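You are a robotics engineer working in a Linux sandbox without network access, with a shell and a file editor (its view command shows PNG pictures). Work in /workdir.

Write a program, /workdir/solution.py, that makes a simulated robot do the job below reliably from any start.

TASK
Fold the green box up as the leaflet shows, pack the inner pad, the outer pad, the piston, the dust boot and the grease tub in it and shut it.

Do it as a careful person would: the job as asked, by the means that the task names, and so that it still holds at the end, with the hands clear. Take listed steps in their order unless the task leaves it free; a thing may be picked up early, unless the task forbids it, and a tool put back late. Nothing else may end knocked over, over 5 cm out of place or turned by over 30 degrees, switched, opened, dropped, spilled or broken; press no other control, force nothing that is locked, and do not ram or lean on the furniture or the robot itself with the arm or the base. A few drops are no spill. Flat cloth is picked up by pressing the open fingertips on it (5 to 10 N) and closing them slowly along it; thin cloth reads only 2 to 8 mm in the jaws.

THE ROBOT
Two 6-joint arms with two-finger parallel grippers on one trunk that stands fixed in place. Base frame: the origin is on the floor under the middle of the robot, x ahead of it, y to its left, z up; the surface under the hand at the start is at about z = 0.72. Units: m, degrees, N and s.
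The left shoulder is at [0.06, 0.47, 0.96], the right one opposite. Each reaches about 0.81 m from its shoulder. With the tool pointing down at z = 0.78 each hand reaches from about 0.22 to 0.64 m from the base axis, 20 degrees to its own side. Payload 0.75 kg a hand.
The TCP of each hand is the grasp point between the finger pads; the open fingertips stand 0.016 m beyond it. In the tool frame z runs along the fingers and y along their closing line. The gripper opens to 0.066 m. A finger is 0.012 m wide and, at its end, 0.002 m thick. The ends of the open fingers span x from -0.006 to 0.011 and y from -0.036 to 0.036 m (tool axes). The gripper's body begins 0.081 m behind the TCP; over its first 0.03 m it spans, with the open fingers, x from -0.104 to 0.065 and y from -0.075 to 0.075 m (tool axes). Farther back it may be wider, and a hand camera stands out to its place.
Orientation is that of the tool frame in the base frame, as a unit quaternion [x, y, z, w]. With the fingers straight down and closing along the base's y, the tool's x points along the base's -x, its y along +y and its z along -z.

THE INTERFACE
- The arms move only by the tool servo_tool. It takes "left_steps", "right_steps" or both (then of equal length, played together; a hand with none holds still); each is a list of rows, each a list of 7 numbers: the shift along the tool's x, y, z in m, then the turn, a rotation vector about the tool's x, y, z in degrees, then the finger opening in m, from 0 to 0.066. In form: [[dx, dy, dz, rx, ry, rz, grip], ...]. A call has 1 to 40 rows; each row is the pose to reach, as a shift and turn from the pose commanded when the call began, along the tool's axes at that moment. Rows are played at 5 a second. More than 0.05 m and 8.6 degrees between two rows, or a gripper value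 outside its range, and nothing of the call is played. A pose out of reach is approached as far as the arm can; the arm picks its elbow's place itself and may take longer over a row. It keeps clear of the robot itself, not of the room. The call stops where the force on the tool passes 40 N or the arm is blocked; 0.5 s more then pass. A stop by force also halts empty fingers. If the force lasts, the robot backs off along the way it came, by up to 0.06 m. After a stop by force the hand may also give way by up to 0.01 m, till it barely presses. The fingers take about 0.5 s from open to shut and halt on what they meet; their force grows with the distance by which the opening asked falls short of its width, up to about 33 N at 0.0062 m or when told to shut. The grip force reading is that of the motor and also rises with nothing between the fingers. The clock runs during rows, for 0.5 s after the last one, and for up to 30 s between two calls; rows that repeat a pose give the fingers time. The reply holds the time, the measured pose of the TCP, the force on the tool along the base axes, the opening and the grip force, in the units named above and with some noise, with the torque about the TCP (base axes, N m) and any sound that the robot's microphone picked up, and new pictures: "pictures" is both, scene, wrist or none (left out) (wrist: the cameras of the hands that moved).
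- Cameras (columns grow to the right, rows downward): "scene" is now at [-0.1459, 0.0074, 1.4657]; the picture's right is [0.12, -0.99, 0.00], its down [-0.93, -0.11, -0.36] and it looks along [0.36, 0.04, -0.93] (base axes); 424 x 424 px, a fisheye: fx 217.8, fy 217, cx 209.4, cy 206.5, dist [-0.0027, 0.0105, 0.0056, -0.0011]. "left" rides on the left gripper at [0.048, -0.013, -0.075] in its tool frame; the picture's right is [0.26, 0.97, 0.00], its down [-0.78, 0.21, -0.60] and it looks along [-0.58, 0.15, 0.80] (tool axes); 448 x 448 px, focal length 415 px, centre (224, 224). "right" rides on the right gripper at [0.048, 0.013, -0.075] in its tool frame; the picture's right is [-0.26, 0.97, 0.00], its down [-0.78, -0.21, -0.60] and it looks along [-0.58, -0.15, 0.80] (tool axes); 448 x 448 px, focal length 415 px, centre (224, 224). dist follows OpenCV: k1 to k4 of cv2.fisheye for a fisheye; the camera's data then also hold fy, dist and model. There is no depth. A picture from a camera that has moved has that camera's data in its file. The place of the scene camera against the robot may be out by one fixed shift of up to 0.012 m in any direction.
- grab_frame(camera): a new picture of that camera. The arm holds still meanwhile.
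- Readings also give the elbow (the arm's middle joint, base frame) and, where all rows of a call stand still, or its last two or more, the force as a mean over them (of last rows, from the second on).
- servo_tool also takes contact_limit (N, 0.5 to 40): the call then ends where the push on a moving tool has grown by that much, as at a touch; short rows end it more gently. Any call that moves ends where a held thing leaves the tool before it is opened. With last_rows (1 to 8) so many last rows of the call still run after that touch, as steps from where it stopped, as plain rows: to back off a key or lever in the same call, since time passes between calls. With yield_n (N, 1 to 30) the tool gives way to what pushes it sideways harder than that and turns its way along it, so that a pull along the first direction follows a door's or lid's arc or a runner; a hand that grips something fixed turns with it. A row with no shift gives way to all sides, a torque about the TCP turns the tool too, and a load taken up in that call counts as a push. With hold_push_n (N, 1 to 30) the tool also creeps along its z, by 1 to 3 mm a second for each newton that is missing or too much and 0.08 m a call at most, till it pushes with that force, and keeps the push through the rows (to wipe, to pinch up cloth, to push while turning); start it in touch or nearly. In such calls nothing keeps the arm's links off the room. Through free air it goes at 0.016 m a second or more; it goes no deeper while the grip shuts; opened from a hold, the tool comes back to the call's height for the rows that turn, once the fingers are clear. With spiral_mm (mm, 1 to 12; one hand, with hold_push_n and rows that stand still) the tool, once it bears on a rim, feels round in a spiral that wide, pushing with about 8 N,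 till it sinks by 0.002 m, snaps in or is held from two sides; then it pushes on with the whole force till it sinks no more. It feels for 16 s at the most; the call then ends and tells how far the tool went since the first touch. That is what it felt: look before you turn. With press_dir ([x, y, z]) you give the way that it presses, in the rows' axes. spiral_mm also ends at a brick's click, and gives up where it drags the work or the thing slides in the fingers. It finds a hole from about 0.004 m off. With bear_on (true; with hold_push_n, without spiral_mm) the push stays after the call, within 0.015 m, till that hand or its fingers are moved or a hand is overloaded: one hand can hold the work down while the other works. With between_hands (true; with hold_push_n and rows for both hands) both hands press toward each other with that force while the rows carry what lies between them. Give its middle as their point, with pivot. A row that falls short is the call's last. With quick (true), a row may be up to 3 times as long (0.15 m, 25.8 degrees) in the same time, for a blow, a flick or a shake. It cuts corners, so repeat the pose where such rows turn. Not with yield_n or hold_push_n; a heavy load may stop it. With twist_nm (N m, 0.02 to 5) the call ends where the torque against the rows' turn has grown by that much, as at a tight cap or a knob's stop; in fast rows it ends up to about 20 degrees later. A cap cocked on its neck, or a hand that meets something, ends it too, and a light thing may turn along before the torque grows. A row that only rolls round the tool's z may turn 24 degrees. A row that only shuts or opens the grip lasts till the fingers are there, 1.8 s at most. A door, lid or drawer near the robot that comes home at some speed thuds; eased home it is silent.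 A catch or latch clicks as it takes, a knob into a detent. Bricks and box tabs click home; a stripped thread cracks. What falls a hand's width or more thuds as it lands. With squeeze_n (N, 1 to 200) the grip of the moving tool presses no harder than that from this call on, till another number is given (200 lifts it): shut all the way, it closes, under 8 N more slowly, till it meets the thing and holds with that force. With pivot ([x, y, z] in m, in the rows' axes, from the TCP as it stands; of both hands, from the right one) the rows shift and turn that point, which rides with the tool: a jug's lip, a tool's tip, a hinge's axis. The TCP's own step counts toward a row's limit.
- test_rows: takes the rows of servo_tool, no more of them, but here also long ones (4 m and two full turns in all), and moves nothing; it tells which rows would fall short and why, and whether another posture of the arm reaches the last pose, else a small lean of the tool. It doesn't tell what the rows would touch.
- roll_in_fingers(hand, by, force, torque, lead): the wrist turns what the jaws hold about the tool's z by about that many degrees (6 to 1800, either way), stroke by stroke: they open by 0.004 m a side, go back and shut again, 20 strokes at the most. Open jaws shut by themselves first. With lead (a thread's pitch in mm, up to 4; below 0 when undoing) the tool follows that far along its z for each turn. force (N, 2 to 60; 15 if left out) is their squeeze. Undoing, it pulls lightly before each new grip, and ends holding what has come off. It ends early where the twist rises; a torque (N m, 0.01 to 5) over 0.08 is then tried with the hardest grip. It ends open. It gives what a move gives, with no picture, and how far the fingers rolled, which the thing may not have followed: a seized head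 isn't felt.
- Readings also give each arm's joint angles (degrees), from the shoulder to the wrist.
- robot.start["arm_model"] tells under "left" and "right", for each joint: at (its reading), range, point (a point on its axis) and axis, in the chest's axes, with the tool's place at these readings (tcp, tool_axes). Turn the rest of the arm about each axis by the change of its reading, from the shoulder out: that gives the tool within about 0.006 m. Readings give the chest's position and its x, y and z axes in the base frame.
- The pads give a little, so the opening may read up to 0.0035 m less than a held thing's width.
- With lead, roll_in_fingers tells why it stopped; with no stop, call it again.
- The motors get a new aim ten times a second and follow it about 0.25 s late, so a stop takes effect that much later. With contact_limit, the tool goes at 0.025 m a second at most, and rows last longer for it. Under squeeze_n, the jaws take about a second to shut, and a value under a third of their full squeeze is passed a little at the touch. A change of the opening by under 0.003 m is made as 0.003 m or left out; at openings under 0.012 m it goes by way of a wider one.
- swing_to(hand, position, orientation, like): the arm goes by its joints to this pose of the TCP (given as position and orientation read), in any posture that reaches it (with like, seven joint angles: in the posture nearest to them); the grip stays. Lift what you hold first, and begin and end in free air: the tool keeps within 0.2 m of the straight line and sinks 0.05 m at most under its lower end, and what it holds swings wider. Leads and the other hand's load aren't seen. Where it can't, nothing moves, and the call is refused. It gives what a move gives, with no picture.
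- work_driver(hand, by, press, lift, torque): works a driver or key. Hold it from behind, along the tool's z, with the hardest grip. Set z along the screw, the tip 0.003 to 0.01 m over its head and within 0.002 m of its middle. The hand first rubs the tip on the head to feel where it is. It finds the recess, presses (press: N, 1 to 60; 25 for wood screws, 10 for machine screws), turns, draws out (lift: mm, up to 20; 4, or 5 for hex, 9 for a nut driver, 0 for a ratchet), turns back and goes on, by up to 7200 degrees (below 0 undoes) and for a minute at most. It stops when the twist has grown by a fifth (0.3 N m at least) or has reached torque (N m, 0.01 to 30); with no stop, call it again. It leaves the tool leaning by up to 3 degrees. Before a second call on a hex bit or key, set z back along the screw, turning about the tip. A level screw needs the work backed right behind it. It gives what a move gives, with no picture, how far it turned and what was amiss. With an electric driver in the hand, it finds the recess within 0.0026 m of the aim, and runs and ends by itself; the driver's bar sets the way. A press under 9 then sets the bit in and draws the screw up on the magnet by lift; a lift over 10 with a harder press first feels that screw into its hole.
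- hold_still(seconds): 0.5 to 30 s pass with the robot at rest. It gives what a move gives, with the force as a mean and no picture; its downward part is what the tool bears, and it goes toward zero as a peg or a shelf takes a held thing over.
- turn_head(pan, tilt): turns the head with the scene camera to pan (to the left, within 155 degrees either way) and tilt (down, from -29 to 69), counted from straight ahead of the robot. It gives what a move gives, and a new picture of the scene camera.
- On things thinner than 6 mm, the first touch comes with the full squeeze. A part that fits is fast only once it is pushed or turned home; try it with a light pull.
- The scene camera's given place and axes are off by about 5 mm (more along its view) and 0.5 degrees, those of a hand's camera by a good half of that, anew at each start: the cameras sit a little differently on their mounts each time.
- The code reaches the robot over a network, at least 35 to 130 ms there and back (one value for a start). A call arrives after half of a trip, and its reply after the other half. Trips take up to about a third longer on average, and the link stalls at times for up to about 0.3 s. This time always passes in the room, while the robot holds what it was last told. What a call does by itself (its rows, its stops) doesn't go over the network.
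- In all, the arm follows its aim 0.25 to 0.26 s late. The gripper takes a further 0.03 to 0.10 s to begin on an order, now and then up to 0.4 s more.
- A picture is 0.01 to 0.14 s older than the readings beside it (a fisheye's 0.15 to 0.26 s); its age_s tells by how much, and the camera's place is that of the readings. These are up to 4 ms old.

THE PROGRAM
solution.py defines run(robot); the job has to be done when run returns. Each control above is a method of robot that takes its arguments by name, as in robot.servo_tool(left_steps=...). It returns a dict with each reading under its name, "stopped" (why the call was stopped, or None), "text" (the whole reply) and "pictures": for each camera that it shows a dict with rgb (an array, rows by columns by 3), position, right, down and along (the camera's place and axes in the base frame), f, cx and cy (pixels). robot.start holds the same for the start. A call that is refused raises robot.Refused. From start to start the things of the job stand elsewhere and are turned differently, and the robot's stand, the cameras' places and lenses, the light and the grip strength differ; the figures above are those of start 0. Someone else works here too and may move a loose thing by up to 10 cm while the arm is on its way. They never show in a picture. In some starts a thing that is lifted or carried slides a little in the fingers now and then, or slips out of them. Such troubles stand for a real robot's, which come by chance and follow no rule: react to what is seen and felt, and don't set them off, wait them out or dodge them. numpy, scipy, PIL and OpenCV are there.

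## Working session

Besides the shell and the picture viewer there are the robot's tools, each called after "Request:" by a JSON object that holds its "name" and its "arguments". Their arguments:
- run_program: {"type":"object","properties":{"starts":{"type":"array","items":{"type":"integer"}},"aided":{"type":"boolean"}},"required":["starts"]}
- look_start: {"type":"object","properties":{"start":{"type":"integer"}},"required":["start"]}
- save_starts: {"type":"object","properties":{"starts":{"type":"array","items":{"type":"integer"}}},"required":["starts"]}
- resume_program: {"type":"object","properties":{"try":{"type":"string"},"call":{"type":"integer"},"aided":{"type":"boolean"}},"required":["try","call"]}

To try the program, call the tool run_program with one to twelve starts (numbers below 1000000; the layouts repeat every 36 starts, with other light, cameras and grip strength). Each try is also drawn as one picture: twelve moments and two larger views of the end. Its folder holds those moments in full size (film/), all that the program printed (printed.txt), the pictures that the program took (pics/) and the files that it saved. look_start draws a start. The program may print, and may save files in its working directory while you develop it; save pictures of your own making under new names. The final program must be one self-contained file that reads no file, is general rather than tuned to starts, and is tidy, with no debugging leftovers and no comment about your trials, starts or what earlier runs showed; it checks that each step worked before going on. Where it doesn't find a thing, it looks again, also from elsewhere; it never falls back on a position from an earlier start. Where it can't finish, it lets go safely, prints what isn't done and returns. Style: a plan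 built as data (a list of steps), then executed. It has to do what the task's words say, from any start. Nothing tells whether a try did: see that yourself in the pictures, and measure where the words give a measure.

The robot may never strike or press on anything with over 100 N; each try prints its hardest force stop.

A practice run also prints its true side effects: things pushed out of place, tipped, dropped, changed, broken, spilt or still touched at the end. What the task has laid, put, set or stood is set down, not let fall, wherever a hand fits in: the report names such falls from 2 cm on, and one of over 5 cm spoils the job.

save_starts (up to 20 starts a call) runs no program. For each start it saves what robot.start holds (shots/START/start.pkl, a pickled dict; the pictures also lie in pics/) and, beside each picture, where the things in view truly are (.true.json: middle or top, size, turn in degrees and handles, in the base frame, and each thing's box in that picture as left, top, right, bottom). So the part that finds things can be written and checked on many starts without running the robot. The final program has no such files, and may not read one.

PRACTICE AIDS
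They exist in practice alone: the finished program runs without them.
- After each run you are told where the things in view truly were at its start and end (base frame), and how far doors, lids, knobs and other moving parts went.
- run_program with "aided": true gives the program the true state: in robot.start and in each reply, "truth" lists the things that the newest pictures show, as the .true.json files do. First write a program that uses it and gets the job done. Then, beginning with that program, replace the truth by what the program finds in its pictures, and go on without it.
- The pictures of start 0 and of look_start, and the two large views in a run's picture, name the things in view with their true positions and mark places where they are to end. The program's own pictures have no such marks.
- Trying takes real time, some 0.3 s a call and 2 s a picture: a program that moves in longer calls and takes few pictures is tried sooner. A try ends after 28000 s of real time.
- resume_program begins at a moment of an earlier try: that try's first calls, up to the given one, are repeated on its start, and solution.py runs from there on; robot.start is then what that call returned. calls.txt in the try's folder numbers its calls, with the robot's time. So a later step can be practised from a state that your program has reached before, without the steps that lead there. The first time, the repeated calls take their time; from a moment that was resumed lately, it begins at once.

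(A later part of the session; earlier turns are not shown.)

```bash
cd /workdir; cat src/m_crease.py; cat src/f_rig.py
```

```text
# ---------------------------------------------------------------- creasing a panel while the other hand holds its neighbour flat
# A crease's axes: origin on the table under the hinge, x toward the panel that stays flat, z up.
# A flat panel is first pinched up by its edge. Once it keeps a small angle, the outer finger gets under it and takes it along its arc.
# Card springs back, so it is bent too far and held there for some seconds.

LEANS = (0, -8, 8, -16, 16, -24, 24, -32, 32)
LEVELS = (-1.2, 0., -2.5, -1.2, .8, -2.)
YIELD, CREASE_MOMENT = 14., 1.25


def set_of(bend, held=False):
    """The angle that a crease keeps after it was bent this far."""
    return max(0., (.655 if held else .56) * (bend - YIELD))


def crease_axes(name, along):
    """A crease's axes in the flat blank, at a distance along its hinge."""
    _, point, axis, _ = PANELS[name]
    return frame(np.array([np.cross(axis, EZ), axis, EZ]).T, point * (1, 1, 0) + axis * along)


def crease_size(name):
    """How far a panel stands out from its hinge, and the force at its edge that bends it."""
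    outline = PANELS[name][3]
    corners = apply(inv(crease_axes(name, 0)), np.c_[outline, np.zeros(len(outline))])
    length = -corners[:, 0].min()
    return length, CREASE_MOMENT * np.ptp(corners[:, 1]) / length


def face_point(radius, angle):
    """A point of a folded panel's outer face, in its crease's axes."""
    c, s = np.cos(np.radians(angle)), np.sin(np.radians(angle))
    return vec(-radius * c - CARD / 2 * s, 0, CARD / 2 + radius * s - CARD / 2 * c)


def jaw_pose(crease, point, tilt, width, lean, side, finger):
    """The tool's pose with its inner (1) or outer (-1) fingertip at a point. It tilts about the hinge, and leans along it."""
    z = turn(EY, tilt) @ turn(EX, lean) @ -EZ
    lowest = .0047 * abs(np.sin(np.radians(lean)))
    return crease @ tool_pose(point + turn(EY, tilt) @ EZ * lowest, z, side * turn(EY, tilt) @ EX, side * finger, width)


def pinch_stroke(crease, length, start, lean, side, level, goal=40.):
    """The inner fingertip presses the flat neighbour, the outer one squeezes the edge, and the hand tilts about the first."""
    inner = vec(WIDE - .0045 + face_point(length, start)[0], 0, CARD)
    press, push = crease[:3, :3] @ (0, 0, -15), crease[:3, :3] @ (4, 0, -14)

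    def reach(bend):
        x, _, z = face_point(length, bend) - inner
        return np.degrees(np.arctan2(z, -x)), np.hypot(x, z)

    def at(height, tilt, width):
        return jaw_pose(crease, inner + EZ * height, tilt, width, lean, side, 1)

    above, near, down = (at(height, level, WIDE) for height in (.065, .01, 0))
    path = [(reach(bend)[0] - reach(start)[0] + level, reach(bend)[1]) for bend in np.linspace(start, goal, 7)]
    over = [Way(at(0, tilt, width), width - .011, push, .02, width) for tilt, width in path]
    over[0].wait, over[-1].wait = 4, 2
    free = at(0, path[-1][0], WIDE)
    return ([Way(above, WIDE), Way(near, WIDE)], [Way(down, WIDE, step=.004), Way(down, WIDE, press, wait=2), *over],
            [Way(free, WIDE, press / 2, wait=1), Way(raised(free, .015), WIDE), Way(raised(near, .025), WIDE)])


def rub_stroke(crease, length, force, lean, side, goal=58.):
    """The outer fingertip comes down on the table, bears on the panel's edge and takes it up by friction."""
    def at(point, bend=0.):
        return jaw_pose(crease, point, -4 + .25 * bend, WIDE, lean, side, -1)

    def push(size, slant):
        return crease[:3, :3] @ turn(EY, slant) @ EX * size

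    foot = vec(-length - .007, 0, 0)
    up = [Way(at(foot), WIDE, push(4, 90), .004, wait=1), Way(at(foot + EX * .007), WIDE, push(1.6 * force, 35), .003, wait=2)]
    up += [Way(at(face_point(length, bend), bend), WIDE, push(force * (1.5 + .7 * bend / goal), max(0, bend - 25)), .005) for bend in np.linspace(4, goal, 9)]
    up[-1].wait = 2
    return ([Way(at(foot + EZ * .07), WIDE), Way(at(foot + EZ * .01), WIDE)], up,
            [Way(at(face_point(length, goal) + (-.022, 0, .005), goal), WIDE), Way(at(foot + EZ * .05), WIDE)])


def arc_stroke(crease, length, force, start, goal, tilt, lean, side):
    """The outer finger gets under the panel's edge, takes it along its arc, and lets it come back."""
    first = np.clip(face_point(length, start)[2] - .001, .004, .012)

    def at(bend, gap=0., height=0.):
        overlap = np.interp(bend, (30, 80), (first, .012))
        by_edge = face_point(length, bend) + overlap * (turn(EY, tilt) @ (.1, 0, -1))
        by_tip = face_point(length - overlap, bend)
        point = by_edge + (by_tip - by_edge) * np.interp(bend - tilt, (80, 95), (0, 1))
        return jaw_pose(crease, point + (-gap, 0, height), tilt, WIDE, lean, side, -1)

    def push(bend):
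        size = np.interp(bend, (0, 35, 70, 130), (2.5 + force, 3.5 + force, 2 + force, 1.4 * force))
        return crease[:3, :3] @ turn(EY, max(0, bend - 90)) @ EX * size

    angles = [a for a in (*range(11, 50, 7), *range(54, 180, 9)) if start + 3 < a < goal - 3] + [goal]
    up = [Way(at(start, .008), WIDE, step=.006), Way(at(start), WIDE, push(start) * (start < 30), .004, wait=1)]
    up += [Way(at(bend), WIDE, push(bend), .006 if bend < 40 else .012) for bend in angles]
    rest = max(set_of(goal), start, 30)
    back = [Way(at(bend), WIDE, push(bend) * (bend - rest) / (goal - rest), .015) for bend in np.arange(goal - 15, rest, -15)]
    return [Way(at(start, .008, .05), WIDE), Way(at(start, .008, .008), WIDE)], up, back + [Way(at(rest, .008), WIDE), Way(at(rest, .008, .05), WIDE)]


def play(room, hand, parts, linger=0., squeeze=200):
    """Plays a stroke of three parts: the way there, the work, and, after holding the card bent for a while, the way back."""
    rig, (toward, work, back) = room.rig, parts
    room.travel(hand, toward[0].pose, toward[0].grip)
    rig.follow(hand, toward[1:])
    rig.settle(hand)
    done = rig.follow(hand, work, squeeze_n=squeeze)
    sync(rig, room, 'work', hand)  # DEV
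    if done and linger:
        done = rig.press_home(hand, work[-1].force, linger)
        sync(rig, room, 'held', hand)  # DEV
    if not done:
        back = [Way(rig.arm[hand].aim, back[-1].grip, wait=1), Way(raised(rig.arm[hand].aim, .05), back[-1].grip)]
    return rig.follow(hand, back, squeeze_n=200) and done


def lift_options(room, name, alongs, level):
    start, length = np.clip(room.angles.get(name, 0.), 0, 4), crease_size(name)[0]
    return [(abs(lean) / 8 + .2 * k, pinch_stroke(room.box @ crease_axes(name, along), length, start, lean, side, level))
            for k, along in enumerate(alongs) for lean in LEANS[:7] for side in (1, -1)], (name, PANELS[name][0])


def arc_options(room, name, alongs, goal):
    start = max(3., room.angles.get(name, 0.))
    return [(abs(lean) / 20 + .2 * k + abs(tilt + 5) / 8, arc_stroke(room.box @ crease_axes(name, along), *crease_size(name), start, goal, tilt, lean, side))
            for k, along in enumerate(alongs) for tilt in (-5, -2) for lean in LEANS for side in (1, -1)], (name, PANELS[name][0])


def crease(room, name, spots, alongs, goal, linger, least):
    """The right hand holds the panel's neighbour at one of some spots. The left one bends the panel until it keeps the least angle."""
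    hold(room, 'right', PANELS[name][0], spots, -EY, [lift_options(room, name, alongs, LEVELS[0]), arc_options(room, name, alongs, goal)])
    for level in LEVELS:
        inspect(room, 'left', (name,))
        if room.angles[name] >= least:
            return let_go(room, 'right')
        if room.angles[name] < 4:
            play(room, 'left', room.best('left', *lift_options(room, name, alongs, level), name), squeeze=10)
            room.expect(**{name: 12.})
        else:
            play(room, 'left', room.best('left', *arc_options(room, name, alongs, goal), name), linger)
            room.expect(**{name: set_of(goal, linger > 4)}, **{ear: -25. for ear in EARS if PANELS[ear][0] == name})
    raise Trouble('it does not stay up')


# ---------------------------------------------------------------- the robot

STIFFNESS = vec(200, 280, 380, 40, 100, 20)
FRICTION = vec(.15, 1.1, .45, .3, .35, .25)
SAG = vec(0, 2.7, .7, 0, 0, 0)


class Trouble(Exception):
    """A step did not work."""


class Arm:
    """What is known of one arm: its readings, its last command, and how both differ from the truth."""

    def __init__(self, hand):
        self.hand = hand
        self.errors = np.zeros(15)
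        self.mount = CAMERA[hand]
        self.lead = np.array([-FRICTION, FRICTION])
        self.way = np.zeros(6)
        self.astray = self.bearing = False
        self.q = self.goal = self.command = self.read = self.grip = self.width = None

    def true_pose(self, q, errors=None):
        e = self.errors if errors is None else errors
        return frame(p=e[6:9]) @ links(self.hand, q + np.degrees(e[:6]))[0] @ nudge(e[9:])

    def joints(self, T, like=None):
        """The joint readings at which the tool truly has the pose T."""
        e = self.errors
        q = joints_for(self.hand, frame(p=-e[6:9]) @ T @ inv(nudge(e[9:])), like)
        return None if q is None else q - np.degrees(e[:6])

    @property
    def pose(self):
        return self.true_pose(self.q)

    @property
    def aim(self):
        return self.true_pose(self.goal)

    def push(self, q, force):
        """How far the joints must be told to go on for the fingertips to push with this force."""
        J = jacobian(self.hand, q)
        lever = links(self.hand, q)[0][:3, :3] @ TIP
        return np.degrees(J.T @ np.r_[force, np.cross(lever, force)] / STIFFNESS)

    def sag(self, q):
        T, points, axes = links(self.hand, q)
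        return SAG * (np.cross(apply(T, (0, 0, -.1)) - points, EZ) * axes).sum(1)

    def ahead(self, q):
        """The lead that the joints need against their sag, and against their friction the way that they go now."""
        return self.sag(q) + self.lead.mean(0) + self.way * (self.lead[1] - self.lead[0]) / 2

    def resting(self):
        """The command that a stop leaves behind: it holds the arm where it is."""
        return links(self.hand, self.q + self.sag(self.q))[0]


def between(A, B, grip):
    """As few rows as will take the tool from one commanded pose to another."""
    D = inv(A) @ B
    n = int(max(np.linalg.norm(D[:3, 3]) / .049, np.degrees(np.linalg.norm(rotvec(D[:3, :3]))) / 8.5)) + 1
    return [(blend(A, B, k / n), grip) for k in range(1, n + 1)]


class Rig:
    """Moves the tools along true paths, and takes pictures."""

    def __init__(self, robot):
        self.robot = robot
        self.arm = {h: Arm(h) for h in HANDS}
        self.scene_error, self.carrying, self.clicks = np.eye(4), False, 0
        self.log = []
        self.take(robot.start)
        for arm in self.arm.values():
            arm.command, arm.goal, arm.grip = arm.read, arm.q, arm.width

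    def take(self, reply):
        self.reply = reply
        self.clicks += str(reply.get('heard')).count('click')
        for h, arm in self.arm.items():
            q = np.delete(reply[h + '_joint angles'], 2)
            arm.read = frame(Rotation.from_quat(reply[h + '_orientation']).as_matrix(), reply[h + '_position'])
            J = jacobian(h, q)[:3]
            miss = arm.read[:3, 3] - links(h, q)[0][:3, 3]
            arm.q = q + np.degrees(J.T @ np.linalg.solve(J @ J.T + .05 * np.eye(3), miss))
            arm.width, arm.force = reply[h + '_gripper_width'], np.array(reply[h + '_contact_force'])
        self.log.append(dict(reply={k: v for k, v in reply.items() if k != 'pictures'}, n=self.robot.n, state=dump_state(self), scene_error=self.scene_error, clicks=self.clicks, arms={h: pickle.loads(pickle.dumps(vars(a))) for h, a in self.arm.items()}))  # DEV

    def swing(self, hand, T, like=None):
        arm = self.arm[hand]
        q = joints_for(hand, T, like)
        self.take(self.robot.swing_to(hand=hand, position=T[:3, 3].tolist(), orientation=Rotation.from_matrix(T[:3, :3]).as_quat().tolist(),
                                      like=np.insert(q, 2, 0).tolist()))
        arm.way, arm.command, arm.goal, arm.astray = np.zeros(6), T, q, False

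    def send(self, tracks, **options):
        """Plays commanded poses with openings, a list for each hand. Card that gives way between the fingers does not end it."""
        length = max(map(len, tracks.values()))
        tracks = {h: track + track[-1:] * (length - len(track)) for h, track in tracks.items()}
        done, slips = 0, 0
        while done < length:
            count = min(40, length - done)
            for h, track in tracks.items():
                for k in range(1, count):
                    if np.linalg.norm(rotvec(self.arm[h].command[:3, :3].T @ track[done + k][0][:3, :3])) > np.radians(100):
                        count = min(count, k)
            steps = {}
            for h, track in tracks.items():
                moves = [(inv(self.arm[h].command) @ T, grip) for T, grip in track[done:done + count]]
                steps[h + '_steps'] = [[*D[:3, 3].tolist(), *np.degrees(rotvec(D[:3, :3])).tolist(), float(grip)] for D, grip in moves]
                self.arm[h].command, self.arm[h].grip = track[done + count - 1]
            self.take(self.robot.servo_tool(**steps, **options))
            stopped = self.reply['stopped']
            if stopped or any('out of reach' in key for key in self.reply): print('stopped:', stopped, [v for k, v in self.reply.items() if 'out of reach' in k])  # DEV
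            if stopped and 'left the tool' in stopped and not self.carrying and slips < 4:
                row = done + max(0, int(re.search(r'\d+', stopped)[0]) - 2)
                rest = {h: tracks[h][row:] if h in tracks else [(arm.command, arm.grip)] for h, arm in self.arm.items()}
                for h, arm in self.arm.items():
                    arm.command = arm.resting()
                    rest[h] = between(arm.command, *rest[h][0]) + rest[h][1:]
                length = max(map(len, rest.values()))
                tracks, done, slips = {h: track + track[-1:] * (length - len(track)) for h, track in rest.items()}, 0, slips + 1
            elif stopped or any('out of reach' in key for key in self.reply):
                self.recover(tracks, stopped)
                return False
            else:
                done += count
        return True

    def recover(self, moved, stopped):
        """After a call that fell short. A stop also takes the push off a hand that only held the work down, so that is put on again."""
        for h in moved:
            arm = self.arm[h]
            arm.command, arm.goal, arm.way, arm.astray, arm.bearing = arm.resting(), arm.q, np.zeros(6), True, False
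        for h in set(HANDS) - set(moved) if stopped else ():
            arm = self.arm[h]
            before, arm.command, arm.astray = arm.command, arm.resting(), True
            if arm.bearing:
                self.send({h: between(arm.command, before, arm.grip) + [(before, arm.grip)]})

    def track(self, hand, joints, grip=None, force=None, after=()):
        """The commands that take the joints through these readings, after some that are still to be sent."""
        arm = self.arm[hand]
        grips = np.broadcast_to(arm.grip if grip is None else grip, len(joints))
        forces = np.broadcast_to(np.zeros(3) if force is None else force, (len(joints), 3))
        rows, last, held = [], after[-1][0] if after else arm.command, arm.goal.copy()
        for q, grip, force in zip(joints, grips, forces):
            moved = np.abs(q - held) > .12
            arm.way, held = np.where(moved, np.sign(q - held), arm.way), np.where(moved, q, held)
            T = links(hand, q + arm.ahead(q) + arm.push(q, force))[0]
            rows += between(last, T, grip)
            last = T
        arm.goal, arm.bearing = joints[-1], forces[-1].any()
        return rows

    def line(self, hand, poses, step=.025):
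        """Joint readings along straight lines through these true poses."""
        arm = self.arm[hand]
        A, joints = arm.aim, [arm.goal]
        for B in poses:
            n = int(max(np.linalg.norm(B[:3, 3] - A[:3, 3]) / step, np.degrees(np.linalg.norm(rotvec(A[:3, :3].T @ B[:3, :3]))) / min(6.5, step * 500))) + 1
            for k in range(1, n + 1):
                joints.append(arm.joints(blend(A, B, k / n), joints[-1]))
                if slack(joints[-1]) < -1:
                    raise Trouble(f'the {hand} hand cannot reach {B[:3, 3].round(3)}')
            A = B
        return joints[1:]

    def sweep(self, hand, q):
        """Joint readings along a straight line in the joints."""
        start = self.arm[hand].goal
        poses = [links(hand, start + (q - start) * s)[0] for s in np.linspace(0, 1, 13)]
        cost = max(max(np.linalg.norm(B[:3, 3] - A[:3, 3]) / .04, np.degrees(np.linalg.norm(rotvec(A[:3, :3].T @ B[:3, :3]))) / 7.5)
                   for A, B in zip(poses, poses[1:]))
        n = int(12 * cost) + 1
        return [start + (q - start) * k / n for k in range(1, n + 1)]

    def move(self, hand, poses, step=.025, grip=None, force=None, **options):
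        poses = poses if isinstance(poses, list) else [poses]
        return self.send({hand: self.track(hand, self.line(hand, poses, step), grip, force)}, **options)

    def follow(self, hand, stroke, **options):
        """Goes through the points of a stroke; the opening changes in steps that the fingers can make."""
        arm, rows = self.arm[hand], []
        before = given = arm.grip
        for way in stroke:
            joints, grips = self.line(hand, [way.pose], way.step), []
            for grip in np.linspace(before, way.grip, len(joints) + 1)[1:]:
                if abs(grip - given) >= .003 or grip == way.grip in (0, WIDE):
                    given = grip
                grips.append(given)
            rows += self.track(hand, joints, grips, way.force, rows)
            rows += rows[-1:] * way.wait
            before = way.grip
        return self.send({hand: rows}, **options)

    def wait(self, seconds):
        self.take(self.robot.hold_still(seconds=seconds))

    def press_home(self, hand, force, seconds, most=20.):
        """Stays at the goal for a while, pushing along a force as hard as it takes for the fingertips to be there."""
        arm, way = self.arm[hand], unit(force)
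        for _ in range(int(seconds / 1.5)):
            miss = np.dot(apply(arm.aim, TIP) - apply(arm.pose, TIP), way)
            force = way * np.clip(np.dot(force, way) + 700 * miss, 0, most)
            if not self.send({hand: self.track(hand, [arm.goal], force=force) * 5}):
                return False
        return True

    def settle(self, hand, within=.0012, tries=3):
        """In free air: brings the joints to their goal, and learns their friction on the way."""
        arm = self.arm[hand]
        for _ in range(tries):
            miss = arm.goal - arm.q
            if np.linalg.norm(apply(arm.aim, TIP) - apply(arm.pose, TIP)) < within:
                break
            for j in np.flatnonzero(np.abs(miss) > .1):
                if arm.way[j]:
                    arm.lead[int(arm.way[j] > 0), j] += .5 * miss[j]
                arm.way[j] = np.sign(miss[j])
            self.send({hand: self.track(hand, [arm.goal])})

    def look(self, camera):
        """A new picture, with the camera where it truly is."""
        reply = self.robot.grab_frame(camera=camera)
        view = View(reply['pictures'][camera])
        if camera == 'scene':
            view.pose = view.pose @ self.scene_error
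        else:
            arm = self.arm[camera]
            view.hand, view.q = camera, arm.q
            view.pose = arm.pose @ arm.mount
            view.hidden = finger_mask(view, arm.mount, arm.width)
        self.log.append(dict(snap=camera, pic=reply['pictures'][camera], truth=reply.get('truth'), pose=view.pose, hidden=np.packbits(view.hidden > 0), q=getattr(view, 'q', None)))  # DEV
        return view


def tool_pose(tip, z, y, finger=0, width=0.):
    """The tool's pose with a fingertip (the one at +y or -y; 0 for the middle) at tip, its z as given and its y as near to y as may be."""
    z = unit(z)
    y = unit(np.asarray(y, float) - z * np.dot(y, z))
    R = np.array([np.cross(y, z), y, z]).T
    return frame(R, tip - R @ (TIP + EY * finger * width / 2))


PARK = {h: tool_pose((.33, .47 * SIDE[h], 1.03), -EZ, EY) for h in HANDS}


def calibrate(rig, views, scene, pose):
    """Finds the errors of both arms' readings, and of the scene camera's place, from pictures of the flat blank. Gives the blank's pose."""
    for h, arm in rig.arm.items():
        arm.mount = find_mount(h, [v for v in views if v.hand == h])
    spread = np.r_[np.tile(np.r_[np.radians([.8, 1, 1, 2.5, 2, 2.5]), [.004] * 3, [.004] * 3, [.006] * 3], 2), .02, .02, .05]

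    def unpack(x):
        return {'left': x[:15], 'right': x[15:30]}, frame(turn(EZ, yaw_of(pose) + np.degrees(x[32])), pose[:3, 3] + (x[30], x[31], 0))

    x, seen = np.zeros(33), []
    for rough in (True, False):
        errors, box = unpack(x)
        seen = []
        for view in views:
            arm = rig.arm[view.hand]
            view.pose, view.hidden = arm.true_pose(view.q, errors[view.hand]) @ arm.mount, finger_mask(view, arm.mount, WIDE)
            guess = find_box(view, (), box, .07, 9)[0] if rough else box
            fit = Fit(view, guess, box_spread=(1e-5, .01), camera_spread=(.02, 4.), reaches=(24, 16, 12, 8, 5, 3, 3) if rough else (8, 5, 3, 3))
            if fit.count > 60 and fit.share > .6:
                spread_of_view = np.linalg.inv(fit.information[6:, 6:] + np.eye(6)) + np.diag([.0005 ** 2] * 3 + [.0015 ** 2] * 3)
                seen.append((view, inv(fit.camera) @ fit.pose, np.linalg.cholesky(np.linalg.inv(spread_of_view)).T))

        def misses(x):
            errors, box = unpack(x)
            out = [x / spread]
            for view, box_in_camera, weight in seen:
                arm = rig.arm[view.hand]
                D = box_in_camera @ inv(box) @ arm.true_pose(view.q, errors[view.hand]) @ arm.mount
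                out.append(weight @ np.r_[D[:3, 3], cv2.Rodrigues(D[:3, :3])[0][:, 0]])
            return np.concatenate(out)

        for scale in (100, 10, 3, 3):
            r = misses(x)
            J = np.array([(misses(x + 1e-6 * e) - r) / 1e-6 for e in np.eye(33)]).T
            w = np.r_[np.ones(33), np.repeat(1 / (1 + (r[33:].reshape(-1, 6) ** 2).mean(1) / scale ** 2), 6)]
            x = x - np.linalg.solve(J.T @ (J * w[:, None]), J.T @ (w * r))
    errors, box = unpack(x)
    for h, arm in rig.arm.items():
        arm.errors = errors[h]
    print('calibration', [v.hand[0] for v, _, _ in seen], np.sqrt((r[33:].reshape(-1, 6) ** 2).mean(1)).round(1))  # DEV
    for view in views:
        view.pose = rig.arm[view.hand].true_pose(view.q) @ rig.arm[view.hand].mount
    given = scene.pose
    scene.pose = box @ inv(pose) @ given
    fit = Fit(scene, box, box_spread=(1e-5, .01), camera_spread=(.01, .7))
    rig.scene_error = inv(given) @ fit.camera
    scene.pose = fit.camera
    return box, {h: sum(v.hand == h for v, _, _ in seen) for h in HANDS}
```

```bash
cd /workdir; cat src/g_room.py src/k_shift.py src/r_stage.py src/s_plan.py
```

```text
# ---------------------------------------------------------------- keeping clear

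def _hand_balls():
    """Balls that cover a hand, in its tool axes: x, y, z, radius, and the finger that each rides on."""
    balls = [(x, y, -85, 15, 0) for x in (-10, 10) for y in range(-63, 64, 21)]
    balls += [(x, y, -79, 16, 0) for x in (33, 52) for y in (-18, 0, 18)]
    balls += [(x, 0, -114, 26, 0) for x in (-82, -56, -30)]
    balls += [(0, 0, z, radius, 0) for z, radius in ((-128, 42), (-163, 46), (-200, 44))]
    for s in (-1, 1):
        for up in (2, 8, 15, 23, 33, 45, 60):
            radius = 1.5 + .18 * up
            balls += [(x, s * (1 + .26 * up), 16 - up, radius, s) for x in (-2.5 - .36 * up + radius, 3, 8.2 + .3 * up - radius)]
    balls = np.array(balls, float)
    return balls[:, :3] / 1000, balls[:, 3] / 1000, balls[:, 4]


BALL_POINT, BALL_RADIUS, BALL_FINGER = _hand_balls()
ARM_SHARES = np.linspace(.12, 1, 8)[:, None]
RADII = np.r_[BALL_RADIUS, .056, .056, .053, .044, .04, .04, .04, .04]
ON_FINGER = np.r_[BALL_FINGER != 0, np.zeros(len(ARM_SHARES), bool)]
NO_LOAD = np.zeros((0, 4))


def arm_balls(arm, q, width):
    """The middles of the balls that cover a hand and its forearm."""
    _, points, _ = links(arm.hand, q)
    hand = apply(arm.true_pose(q), BALL_POINT + np.outer(BALL_FINGER, EY) * width / 2)
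    return np.vstack([hand, points[3] + (points[2] - points[3]) * ARM_SHARES])


class Way:
    """A point of a stroke: the tool's pose, the opening asked, the push, the length of a row on the way there,
    the opening expected, how many rows it stays, and where the box, with the other hand on it, has been slid to by then."""

    def __init__(self, pose, grip, force=(0, 0, 0), step=.025, width=None, wait=0, box=None):
        self.pose, self.grip, self.force, self.step, self.wait, self.box = pose, grip, np.asarray(force, float), step, wait, box
        self.width = grip if width is None else width


def raised(pose, height):
    return frame(p=EZ * height) @ pose


class Room:
    """What stands on the bench, and the motions that keep clear of it."""

    def __init__(self, rig):
        self.rig = rig
        rig.room = self  # DEV
        self.box, self.angles, self.unsure = None, {}, set()
        self.bench, self.parts, self.views = None, {}, []
        self.load = {h: NO_LOAD for h in HANDS}

    def expect(self, **angles):
        """Notes where folds should be after some work; they are unsure until a picture has shown them."""
        self.angles.update(angles)
        self.unsure |= set(angles) - {'top', 'inner'}

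    def panels(self, but=(), above=0.):
        frames = panel_frames(self.angles)
        return [block(self.box @ frames[name], (*outline.min(0), 0), (*outline.max(0), CARD))
                for name, (_, _, _, outline) in PANELS.items()
                if name not in but and self.box is not None and (outline @ frames[name][2, :2]).max() + frames[name][2, 3] > above - CARD]

    def gauge(self, hand, touch=None, beside=None):
        """A function that tells how clear a posture is. The fingers may meet the bench and what touch names.
        The other hand is where it stands now, or at the point beside."""
        arm, other = (self.rig.arm[h] for h in (hand, OTHER[hand]))
        others = arm_balls(other, other.joints(beside.pose), beside.width) if beside else arm_balls(other, other.q, other.width)
        fixed = [DECK] + [PARTS[name].solid(pose) for name, pose in self.parts.items() if name not in (touch or ())]
        for_body = [BENCH] + self.panels()
        for_fingers = for_body if touch is None else self.panels(touch, .008)
        load = self.load[hand]

        def clearance(q, width, box=None):
            balls = arm_balls(arm, q, width)
            gaps = np.minimum(distances(balls, fixed), self.bench.clearance(balls))
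            if box is not None:
                balls = apply(self.box @ inv(box), balls)
            gaps = np.minimum(gaps, (cdist(balls, others) - RADII).min(1) - .004) - RADII
            body = distances(balls[~ON_FINGER], for_body) - RADII[~ON_FINGER]
            fingers = distances(balls[ON_FINGER], for_fingers) - RADII[ON_FINGER]
            least = min(gaps.min(), body.min(), fingers.min())
            if len(load):
                held = apply(arm.true_pose(q), load[:, :3])
                least = min(least, (np.minimum(distances(held, fixed + for_fingers), self.bench.clearance(held)) - load[:, 3]).min())
            return least
        return clearance

    def choose(self, hand, options, touch=(), beside=None, room=.012):
        """The best of some strokes, each given with a cost of its own, as (cost, stroke); the stroke is None if none will do.
        A stroke is a list of points, or a tuple of such lists."""
        arm, clearance = self.rig.arm[hand], self.gauge(hand, touch, beside)
        best = (np.inf, None)
        for cost, stroke in sorted(options, key=lambda option: option[0]):
            if cost >= best[0]:
                break
            joints, free, ways = [None], np.inf, sum(stroke, []) if isinstance(stroke, tuple) else stroke
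            for way in ways:
                joints.append(arm.joints(way.pose, joints[-1]))
                free = min(free, slack(joints[-1]))
                if free < 3.5 or joints[-1][4] * joints[1][4] < 0:
                    break
            else:
                cost += 3 * max(0, 1 - free / 14) + abs(joints[1][5] - arm.goal[5]) / 1500
                gap = min(clearance(q, way.width, way.box) for q, way in zip(joints[1:], ways)) if cost < best[0] else 0
                cost += 5 * max(0, 1 - gap / room)
                if gap > .001 and cost < best[0]:
                    best = (cost, stroke)
                    self.note = f'cost {cost:.2f} slack {free:.0f} gap {gap * 1000:.0f} q {joints[1].round()}'  # DEV
        return best

    def pair(self, holder, holds, held, jobs):
        """The hold that goes best with the other hand's jobs, each given as (options, touch). Gives (cost of all, hold)."""
        costs = sorted((self.choose(holder, [option], held) for option in holds), key=lambda pair: pair[0])
        best = (np.inf, None)
        for cost, stroke in costs[:16]:
            for options, touch in jobs:
                if cost < best[0]:
                    cost += self.choose(OTHER[holder], options, touch, stroke[-1])[0]
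            if cost < best[0]:
                best = (cost, stroke)
        return best

    def best(self, hand, options, touch, what):
        stroke = self.choose(hand, options, touch)[1]
        if stroke is None:
            raise Trouble(f'the {hand} hand cannot get at the {what}')
        print(what, hand, (stroke[0][0] if isinstance(stroke, tuple) else stroke[0]).pose[:3, 2].round(2), self.note)  # DEV
        return stroke

    def travel(self, hand, goal, grip=None):
        """Takes a hand through free air to a pose."""
        arm, clearance = self.rig.arm[hand], self.gauge(hand)
        if arm.astray:
            self.rig.swing(hand, raised(arm.read, .01), arm.q)
        grip = arm.grip if grip is None else grip
        width = max(grip, arm.width)
        start, end, park = arm.goal, arm.joints(goal), arm.joints(PARK[hand])
        ends = [clearance(q, width) for q in (start, end)]

        def lifted(q, height):
            pose = arm.true_pose(q)
            return arm.joints(frame(p=(0, SIDE[hand] * height[1], height[0])) @ pose, q)

        def worst(route):
            legs = [a + (b - a) * s for a, b in zip(route, route[1:]) for s in np.linspace(0, 1, 3 + int(np.abs(b - a).max() / 5))]
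            return min(clearance(q, width) for q in legs)

        heights = ((.04, 0), (.06, .05), (.1, .02), (.1, .1), (.16, .08), (.14, .18))
        routes = [[start, end]] + [[start, lifted(start, h), lifted(end, h), end] for h in heights]
        routes += [[start, lifted(start, h), np.r_[park[:5], (start[5] + end[5]) / 2], lifted(end, h), end] for h in heights]
        best = (-np.inf, None)
        for route in routes:
            if all(q is not None for q in route) and min(map(slack, route[1:])) > 1:
                best = max(best, (worst(route), route), key=lambda pair: pair[0])
                if best[0] > min(.02, min(ends) - .001):
                    break
        if best[0] < min(.003, min(ends) - .002):
            raise Trouble(f'the {hand} hand finds no free way')
        rows = []
        for q in best[1][1:]:
            rows += self.rig.track(hand, self.rig.sweep(hand, q), grip, after=rows)
        if not self.rig.send({hand: rows}):
            raise Trouble(f'the {hand} hand was stopped on its way')

    def park(self, hand):
        if self.rig.arm[hand].astray or np.linalg.norm(self.rig.arm[hand].aim - PARK[hand]) > .01:
            self.travel(hand, PARK[hand])


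# ---------------------------------------------------------------- holding and shifting the box with shut fingertips

def leaning(hand, point, leans=(0, 12, 22, 32), rolls=range(0, 360, 45), away=None):
    """Ways to point the tool down at a point, leaning toward its shoulder or another way, as (cost, z, y)."""
    away = unit((SHOULDER[hand] - point) * (1, 1, 0)) if away is None else away
    for lean in leans:
        R = turn(np.cross(EZ, away), lean)
        for roll in rolls:
            yield lean / 30, R @ -EZ, R @ turn(EZ, roll) @ away


SLIDE_SPOTS = {'left': (('lid', .18), ('back', .1), ('floor', .04)), 'right': (('inner', -.15), ('front', -.1), ('floor', -.04), ('floor', -.01))}


def slide_once(room, goal, press=12.):
    """Slides the box toward a pose, with a fingertip of each hand on it."""
    rig, start, spots, axes = room.rig, room.box, {}, {}
    flat = [name for name, T in panel_frames(room.angles).items() if T[2, 2] > .999]
    path = [(blend(start, goal, s), height) for s, height in ((0, .07), (0, CARD), (.5, CARD), (1, CARD), (1, .07))]
    for hand in HANDS:
        room.park(hand)
    for hand in ('right', 'left'):
        options = []
        for k, (panel, y) in enumerate(SLIDE_SPOTS[hand]):
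            for x in (0, .05, -.05) if panel in flat else ():
                for cost, z, closing in leaning(hand, apply(path[2][0], (x, y, CARD))):
                    stroke = [Way(tool_pose(apply(box, (x, y, height)), z, closing), 0., box=box) for box, height in path]
                    options.append((cost + .4 * k + abs(x) * 4, stroke))
        stroke = room.best(hand, options, flat, 'box')
        room.travel(hand, stroke[0].pose, 0.)
        spots[hand], axes[hand] = apply(inv(start) @ stroke[1].pose, TIP), stroke[0].pose[:3, :3]
    confirm(room)
    pull = {h: .5 * press * unit(apply(goal, spot) - apply(start, spot) + 1e-6) for h, spot in spots.items()}

    def go(rows):
        """Each row is the share of the way, the fingertips' height, and how far they press down and pull along."""
        tracks = {}
        for hand, R in axes.items():
            joints = [rig.arm[hand].goal]
            for s, height, _, _ in rows:
                joints.append(rig.arm[hand].joints(frame(R, apply(blend(start, goal, s), spots[hand]) + EZ * height - R @ TIP), joints[-1]))
            tracks[hand] = rig.track(hand, joints[1:], 0., [pull[hand] * along - EZ * press * down for _, _, down, along in rows])
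        if not rig.send(tracks):
            raise Trouble('the box does not slide')

    count = int(max(np.linalg.norm(apply(goal, p) - apply(start, p)) for p in spots.values()) / .01) + 2
    go([(0, height, 0, 0) for height in (.045, .02, .01, .005, 0)] + [(0, 0, 1, 0)] * 2 + [(s, 0, 1, 1) for s in np.linspace(0, 1, count)])
    room.box = goal
    for _ in range(3):
        misses = {h: (apply(arm.aim, TIP) - apply(arm.pose, TIP)) * (1, 1, 0) for h, arm in rig.arm.items()}
        print('slide', {h: (m[:2] * 1000).round().tolist() for h, m in misses.items()})  # DEV
        if max(map(np.linalg.norm, misses.values())) < .002:
            break
        for hand, miss in misses.items():
            pull[hand] += 600 * miss * min(1, .008 / (np.linalg.norm(miss) + 1e-9))
        go([(1, 0, 1, 1)] * 2)
    go([(1, 0, 1, 0), (1, 0, .4, 0), (1, .01, 0, 0), (1, .035, 0, 0), (1, .07, 0, 0)])


def slide(room, stage, within):
    """Brings the box to a stage if it is not within reach of that, and measures where it has got to."""
    goal = stage_pose(stage)
    for limit in (within, .005, .008):
        if gap_between(room.box, goal) < limit:
            return
        slide_once(room, goal)
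        room.park('right')
        inspect(room, 'left', near=('lid',) if stage == 'wings' else ('floor',))
    if gap_between(room.box, goal) > .015:
        raise Trouble('the box does not get to its place')


def finger_end(depth):
    """The corners of the last stretch of the finger at +y, from its tip."""
    return np.array([(x, y, -up) for up in (0, depth) for x in (-.0049 - .364 * up, .0046 + .25 * up) for y in (.1 * up, .002 + .425 * up)])


def hold_options(room, hand, spots, away, force=17., backing=False, lean=24):
    """Ways to press a flat panel down at one of some spots, with the tool leaning away from the other hand's work.
    With backing, the spot is the foot of a side wall, and the fingers stand where they keep that wall from leaning in."""
    options, away = [], room.box[:3, :3] @ unit(away)
    for k, spot in enumerate(spots):
        point = apply(room.box, (*spot, CARD))
        for cost, z, y in leaning(hand, point, (lean, lean + 7, lean - 7, lean + 14), range(0, 360, 90 if backing else 45), away):
            down = over = tool_pose(point, z, y)
            if backing:
                outward = np.sign(spot[0]) * room.box[:3, 0]
                shut = np.vstack([finger_end(.046 / -z[2]) * (1, s, 1) for s in (1, -1)])
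                down = frame(p=-outward * (shut @ down[:3, :3].T @ outward).max()) @ down
                over = frame(p=-outward * .018) @ down
            options.append((.3 * k + abs(cost - lean / 30) + .6 * abs(np.dot(down[:3, 0], away)),
                            [Way(raised(over, .07), 0.), Way(raised(over, .025), 0.), Way(raised(down, .008), 0., step=.012), Way(down, 0., step=.004),
                             Way(down, 0., -EZ * force, wait=1)]))
    return options


def hold(room, hand, panel, spots, away, work=None, **how):
    """Presses a panel down in the way that leaves the other hand most room for its work."""
    room.park(OTHER[hand])
    options, held = hold_options(room, hand, spots, away, **how), (panel, 'sideL', 'sideR') if how.get('backing') else (panel,)
    if work:
        cost, stroke = room.pair(hand, options, held, work)
        if stroke is None:
            raise Trouble('no way for both hands')
        options = [(0, stroke)]
        print('pair cost %.2f' % cost)  # DEV
    stroke = room.best(hand, options, held, panel)
    room.travel(hand, stroke[0].pose, 0.)
    confirm(room)
    room.rig.follow(hand, stroke[1:])


def let_go(room, hand):
    """Ends a hold."""
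    arm = room.rig.arm[hand]
    room.park(OTHER[hand])
    room.rig.follow(hand, [Way(arm.aim, arm.grip), Way(raised(arm.aim, .01), arm.grip, step=.006), Way(raised(arm.aim, .07), arm.grip)])
    room.park(hand)


def back_off(room, hand):
    """Takes a hand that is still low up out of its work."""
    arm = room.rig.arm[hand]
    height = apply(arm.pose, TIP)[2] - TABLE
    if height < .065:
        opening = min(WIDE, arm.width + .012) if arm.grip + .001 < arm.width else arm.grip
        room.rig.follow(hand, [Way(arm.aim, opening, wait=3), Way(raised(arm.aim, .08 - height), opening, step=.012)], squeeze_n=200)


# ---------------------------------------------------------------- where the box lies for each piece of the work

# stage: the place of the floor's middle, and the folds that are made before the box gets there
STAGES = {'side': ((.36, .11), ()), 'ears': ((.417, .06), SIDES[:1]), 'front': ((.325, .06), SIDES + EARS[:2]),
          'wings': ((.397, -.095), SIDES + EARS + FRONT), 'lid': ((.34, -.01), SIDES + EARS + FRONT + ('wingL', 'wingR'))}


def stage_pose(stage):
    return frame(p=(*STAGES[stage][0], TABLE))


# ---------------------------------------------------------------- the plan

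SLOT_OF = {'inner pad': (-.04, -.021), 'outer pad': (-.034, .035), 'piston': (.066, .004), 'dust boot': (.03, -.024), 'grease tub': (.036, .036)}
# what is to be done, the stage at which it is done, how, and with what
PLAN = [
    ('find the blank', None, get_bearings, ()),
    ('find the parts', None, survey, ()),
    *((f'clear the {name} out of the way', None, set_aside, (name,)) for name in PARTS),
    ('fold the right side up', 'side', crease, ('sideR', [(-.04, -.055), (-.02, -.055)], (-.05, -.03), 158, 9, 86)),
    ('fold the left side up', 'ears', crease, ('sideL', [(.02, -.05), (.04, -.055)], (.05, .03), 158, 9, 86)),
    ('fold the left back ear in', 'ears', fold_ear, ('bearL',)),
    ('fold the left front ear in', 'ears', fold_ear, ('fearL',)),
    ('stand the left side upright', 'ears', set_upright, ('sideL',)),
    ('fold the right back ear in', 'front', fold_ear, ('bearR',)),
    ('fold the right front ear in', 'front', fold_ear, ('fearR',)),
    ('stand the right side upright', 'front', set_upright, ('sideR',)),
    ('fold the front wall up and roll the inner wall over', 'front', fold_front, ()),
    ('fold the left lid wing up', 'wings', crease, ('wingL', [(.04, .18), (0, .18)], (.03, .015), 154, 9, 84)),
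    ('fold the right lid wing up', 'wings', crease, ('wingR', [(-.04, .185), (0, .185)], (-.03, -.015), 154, 9, 84)),
    ('fold the lid flap up', 'wings', crease, ('flap', [(-.06, .185), (-.03, .185)], (.06, .03), 125, 0, 50)),
    *((f'pack the {name}', 'lid', pack, (name, SLOT_OF[name])) for name in PARTS),
    ('shut the lid', 'lid', shut_lid, ()),
]


def hands_clear(room):
    """Takes both hands out of their work, the higher one first."""
    for hand in sorted(HANDS, key=lambda hand: -room.rig.arm[hand].pose[2, 3]):
        back_off(room, hand)
        room.park(hand)


def carry_out(room, step):
    """Does a step of the plan; after a trouble it looks at the box anew and tries again. Tells whether it is done."""
    what, stage, action, arguments = step
    for attempt in range(4):
        try:
            if attempt:
                hands_clear(room)
            if attempt and action is not get_bearings:
                still_in_place(room)
                inspect(room, 'left')
            if stage:
                slide(room, stage, .005 if attempt else .012)
            action(room, *arguments)
            return True
        except (Trouble, room.rig.robot.Refused) as trouble:
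            print(f'{what}: {trouble}')
    return False
```

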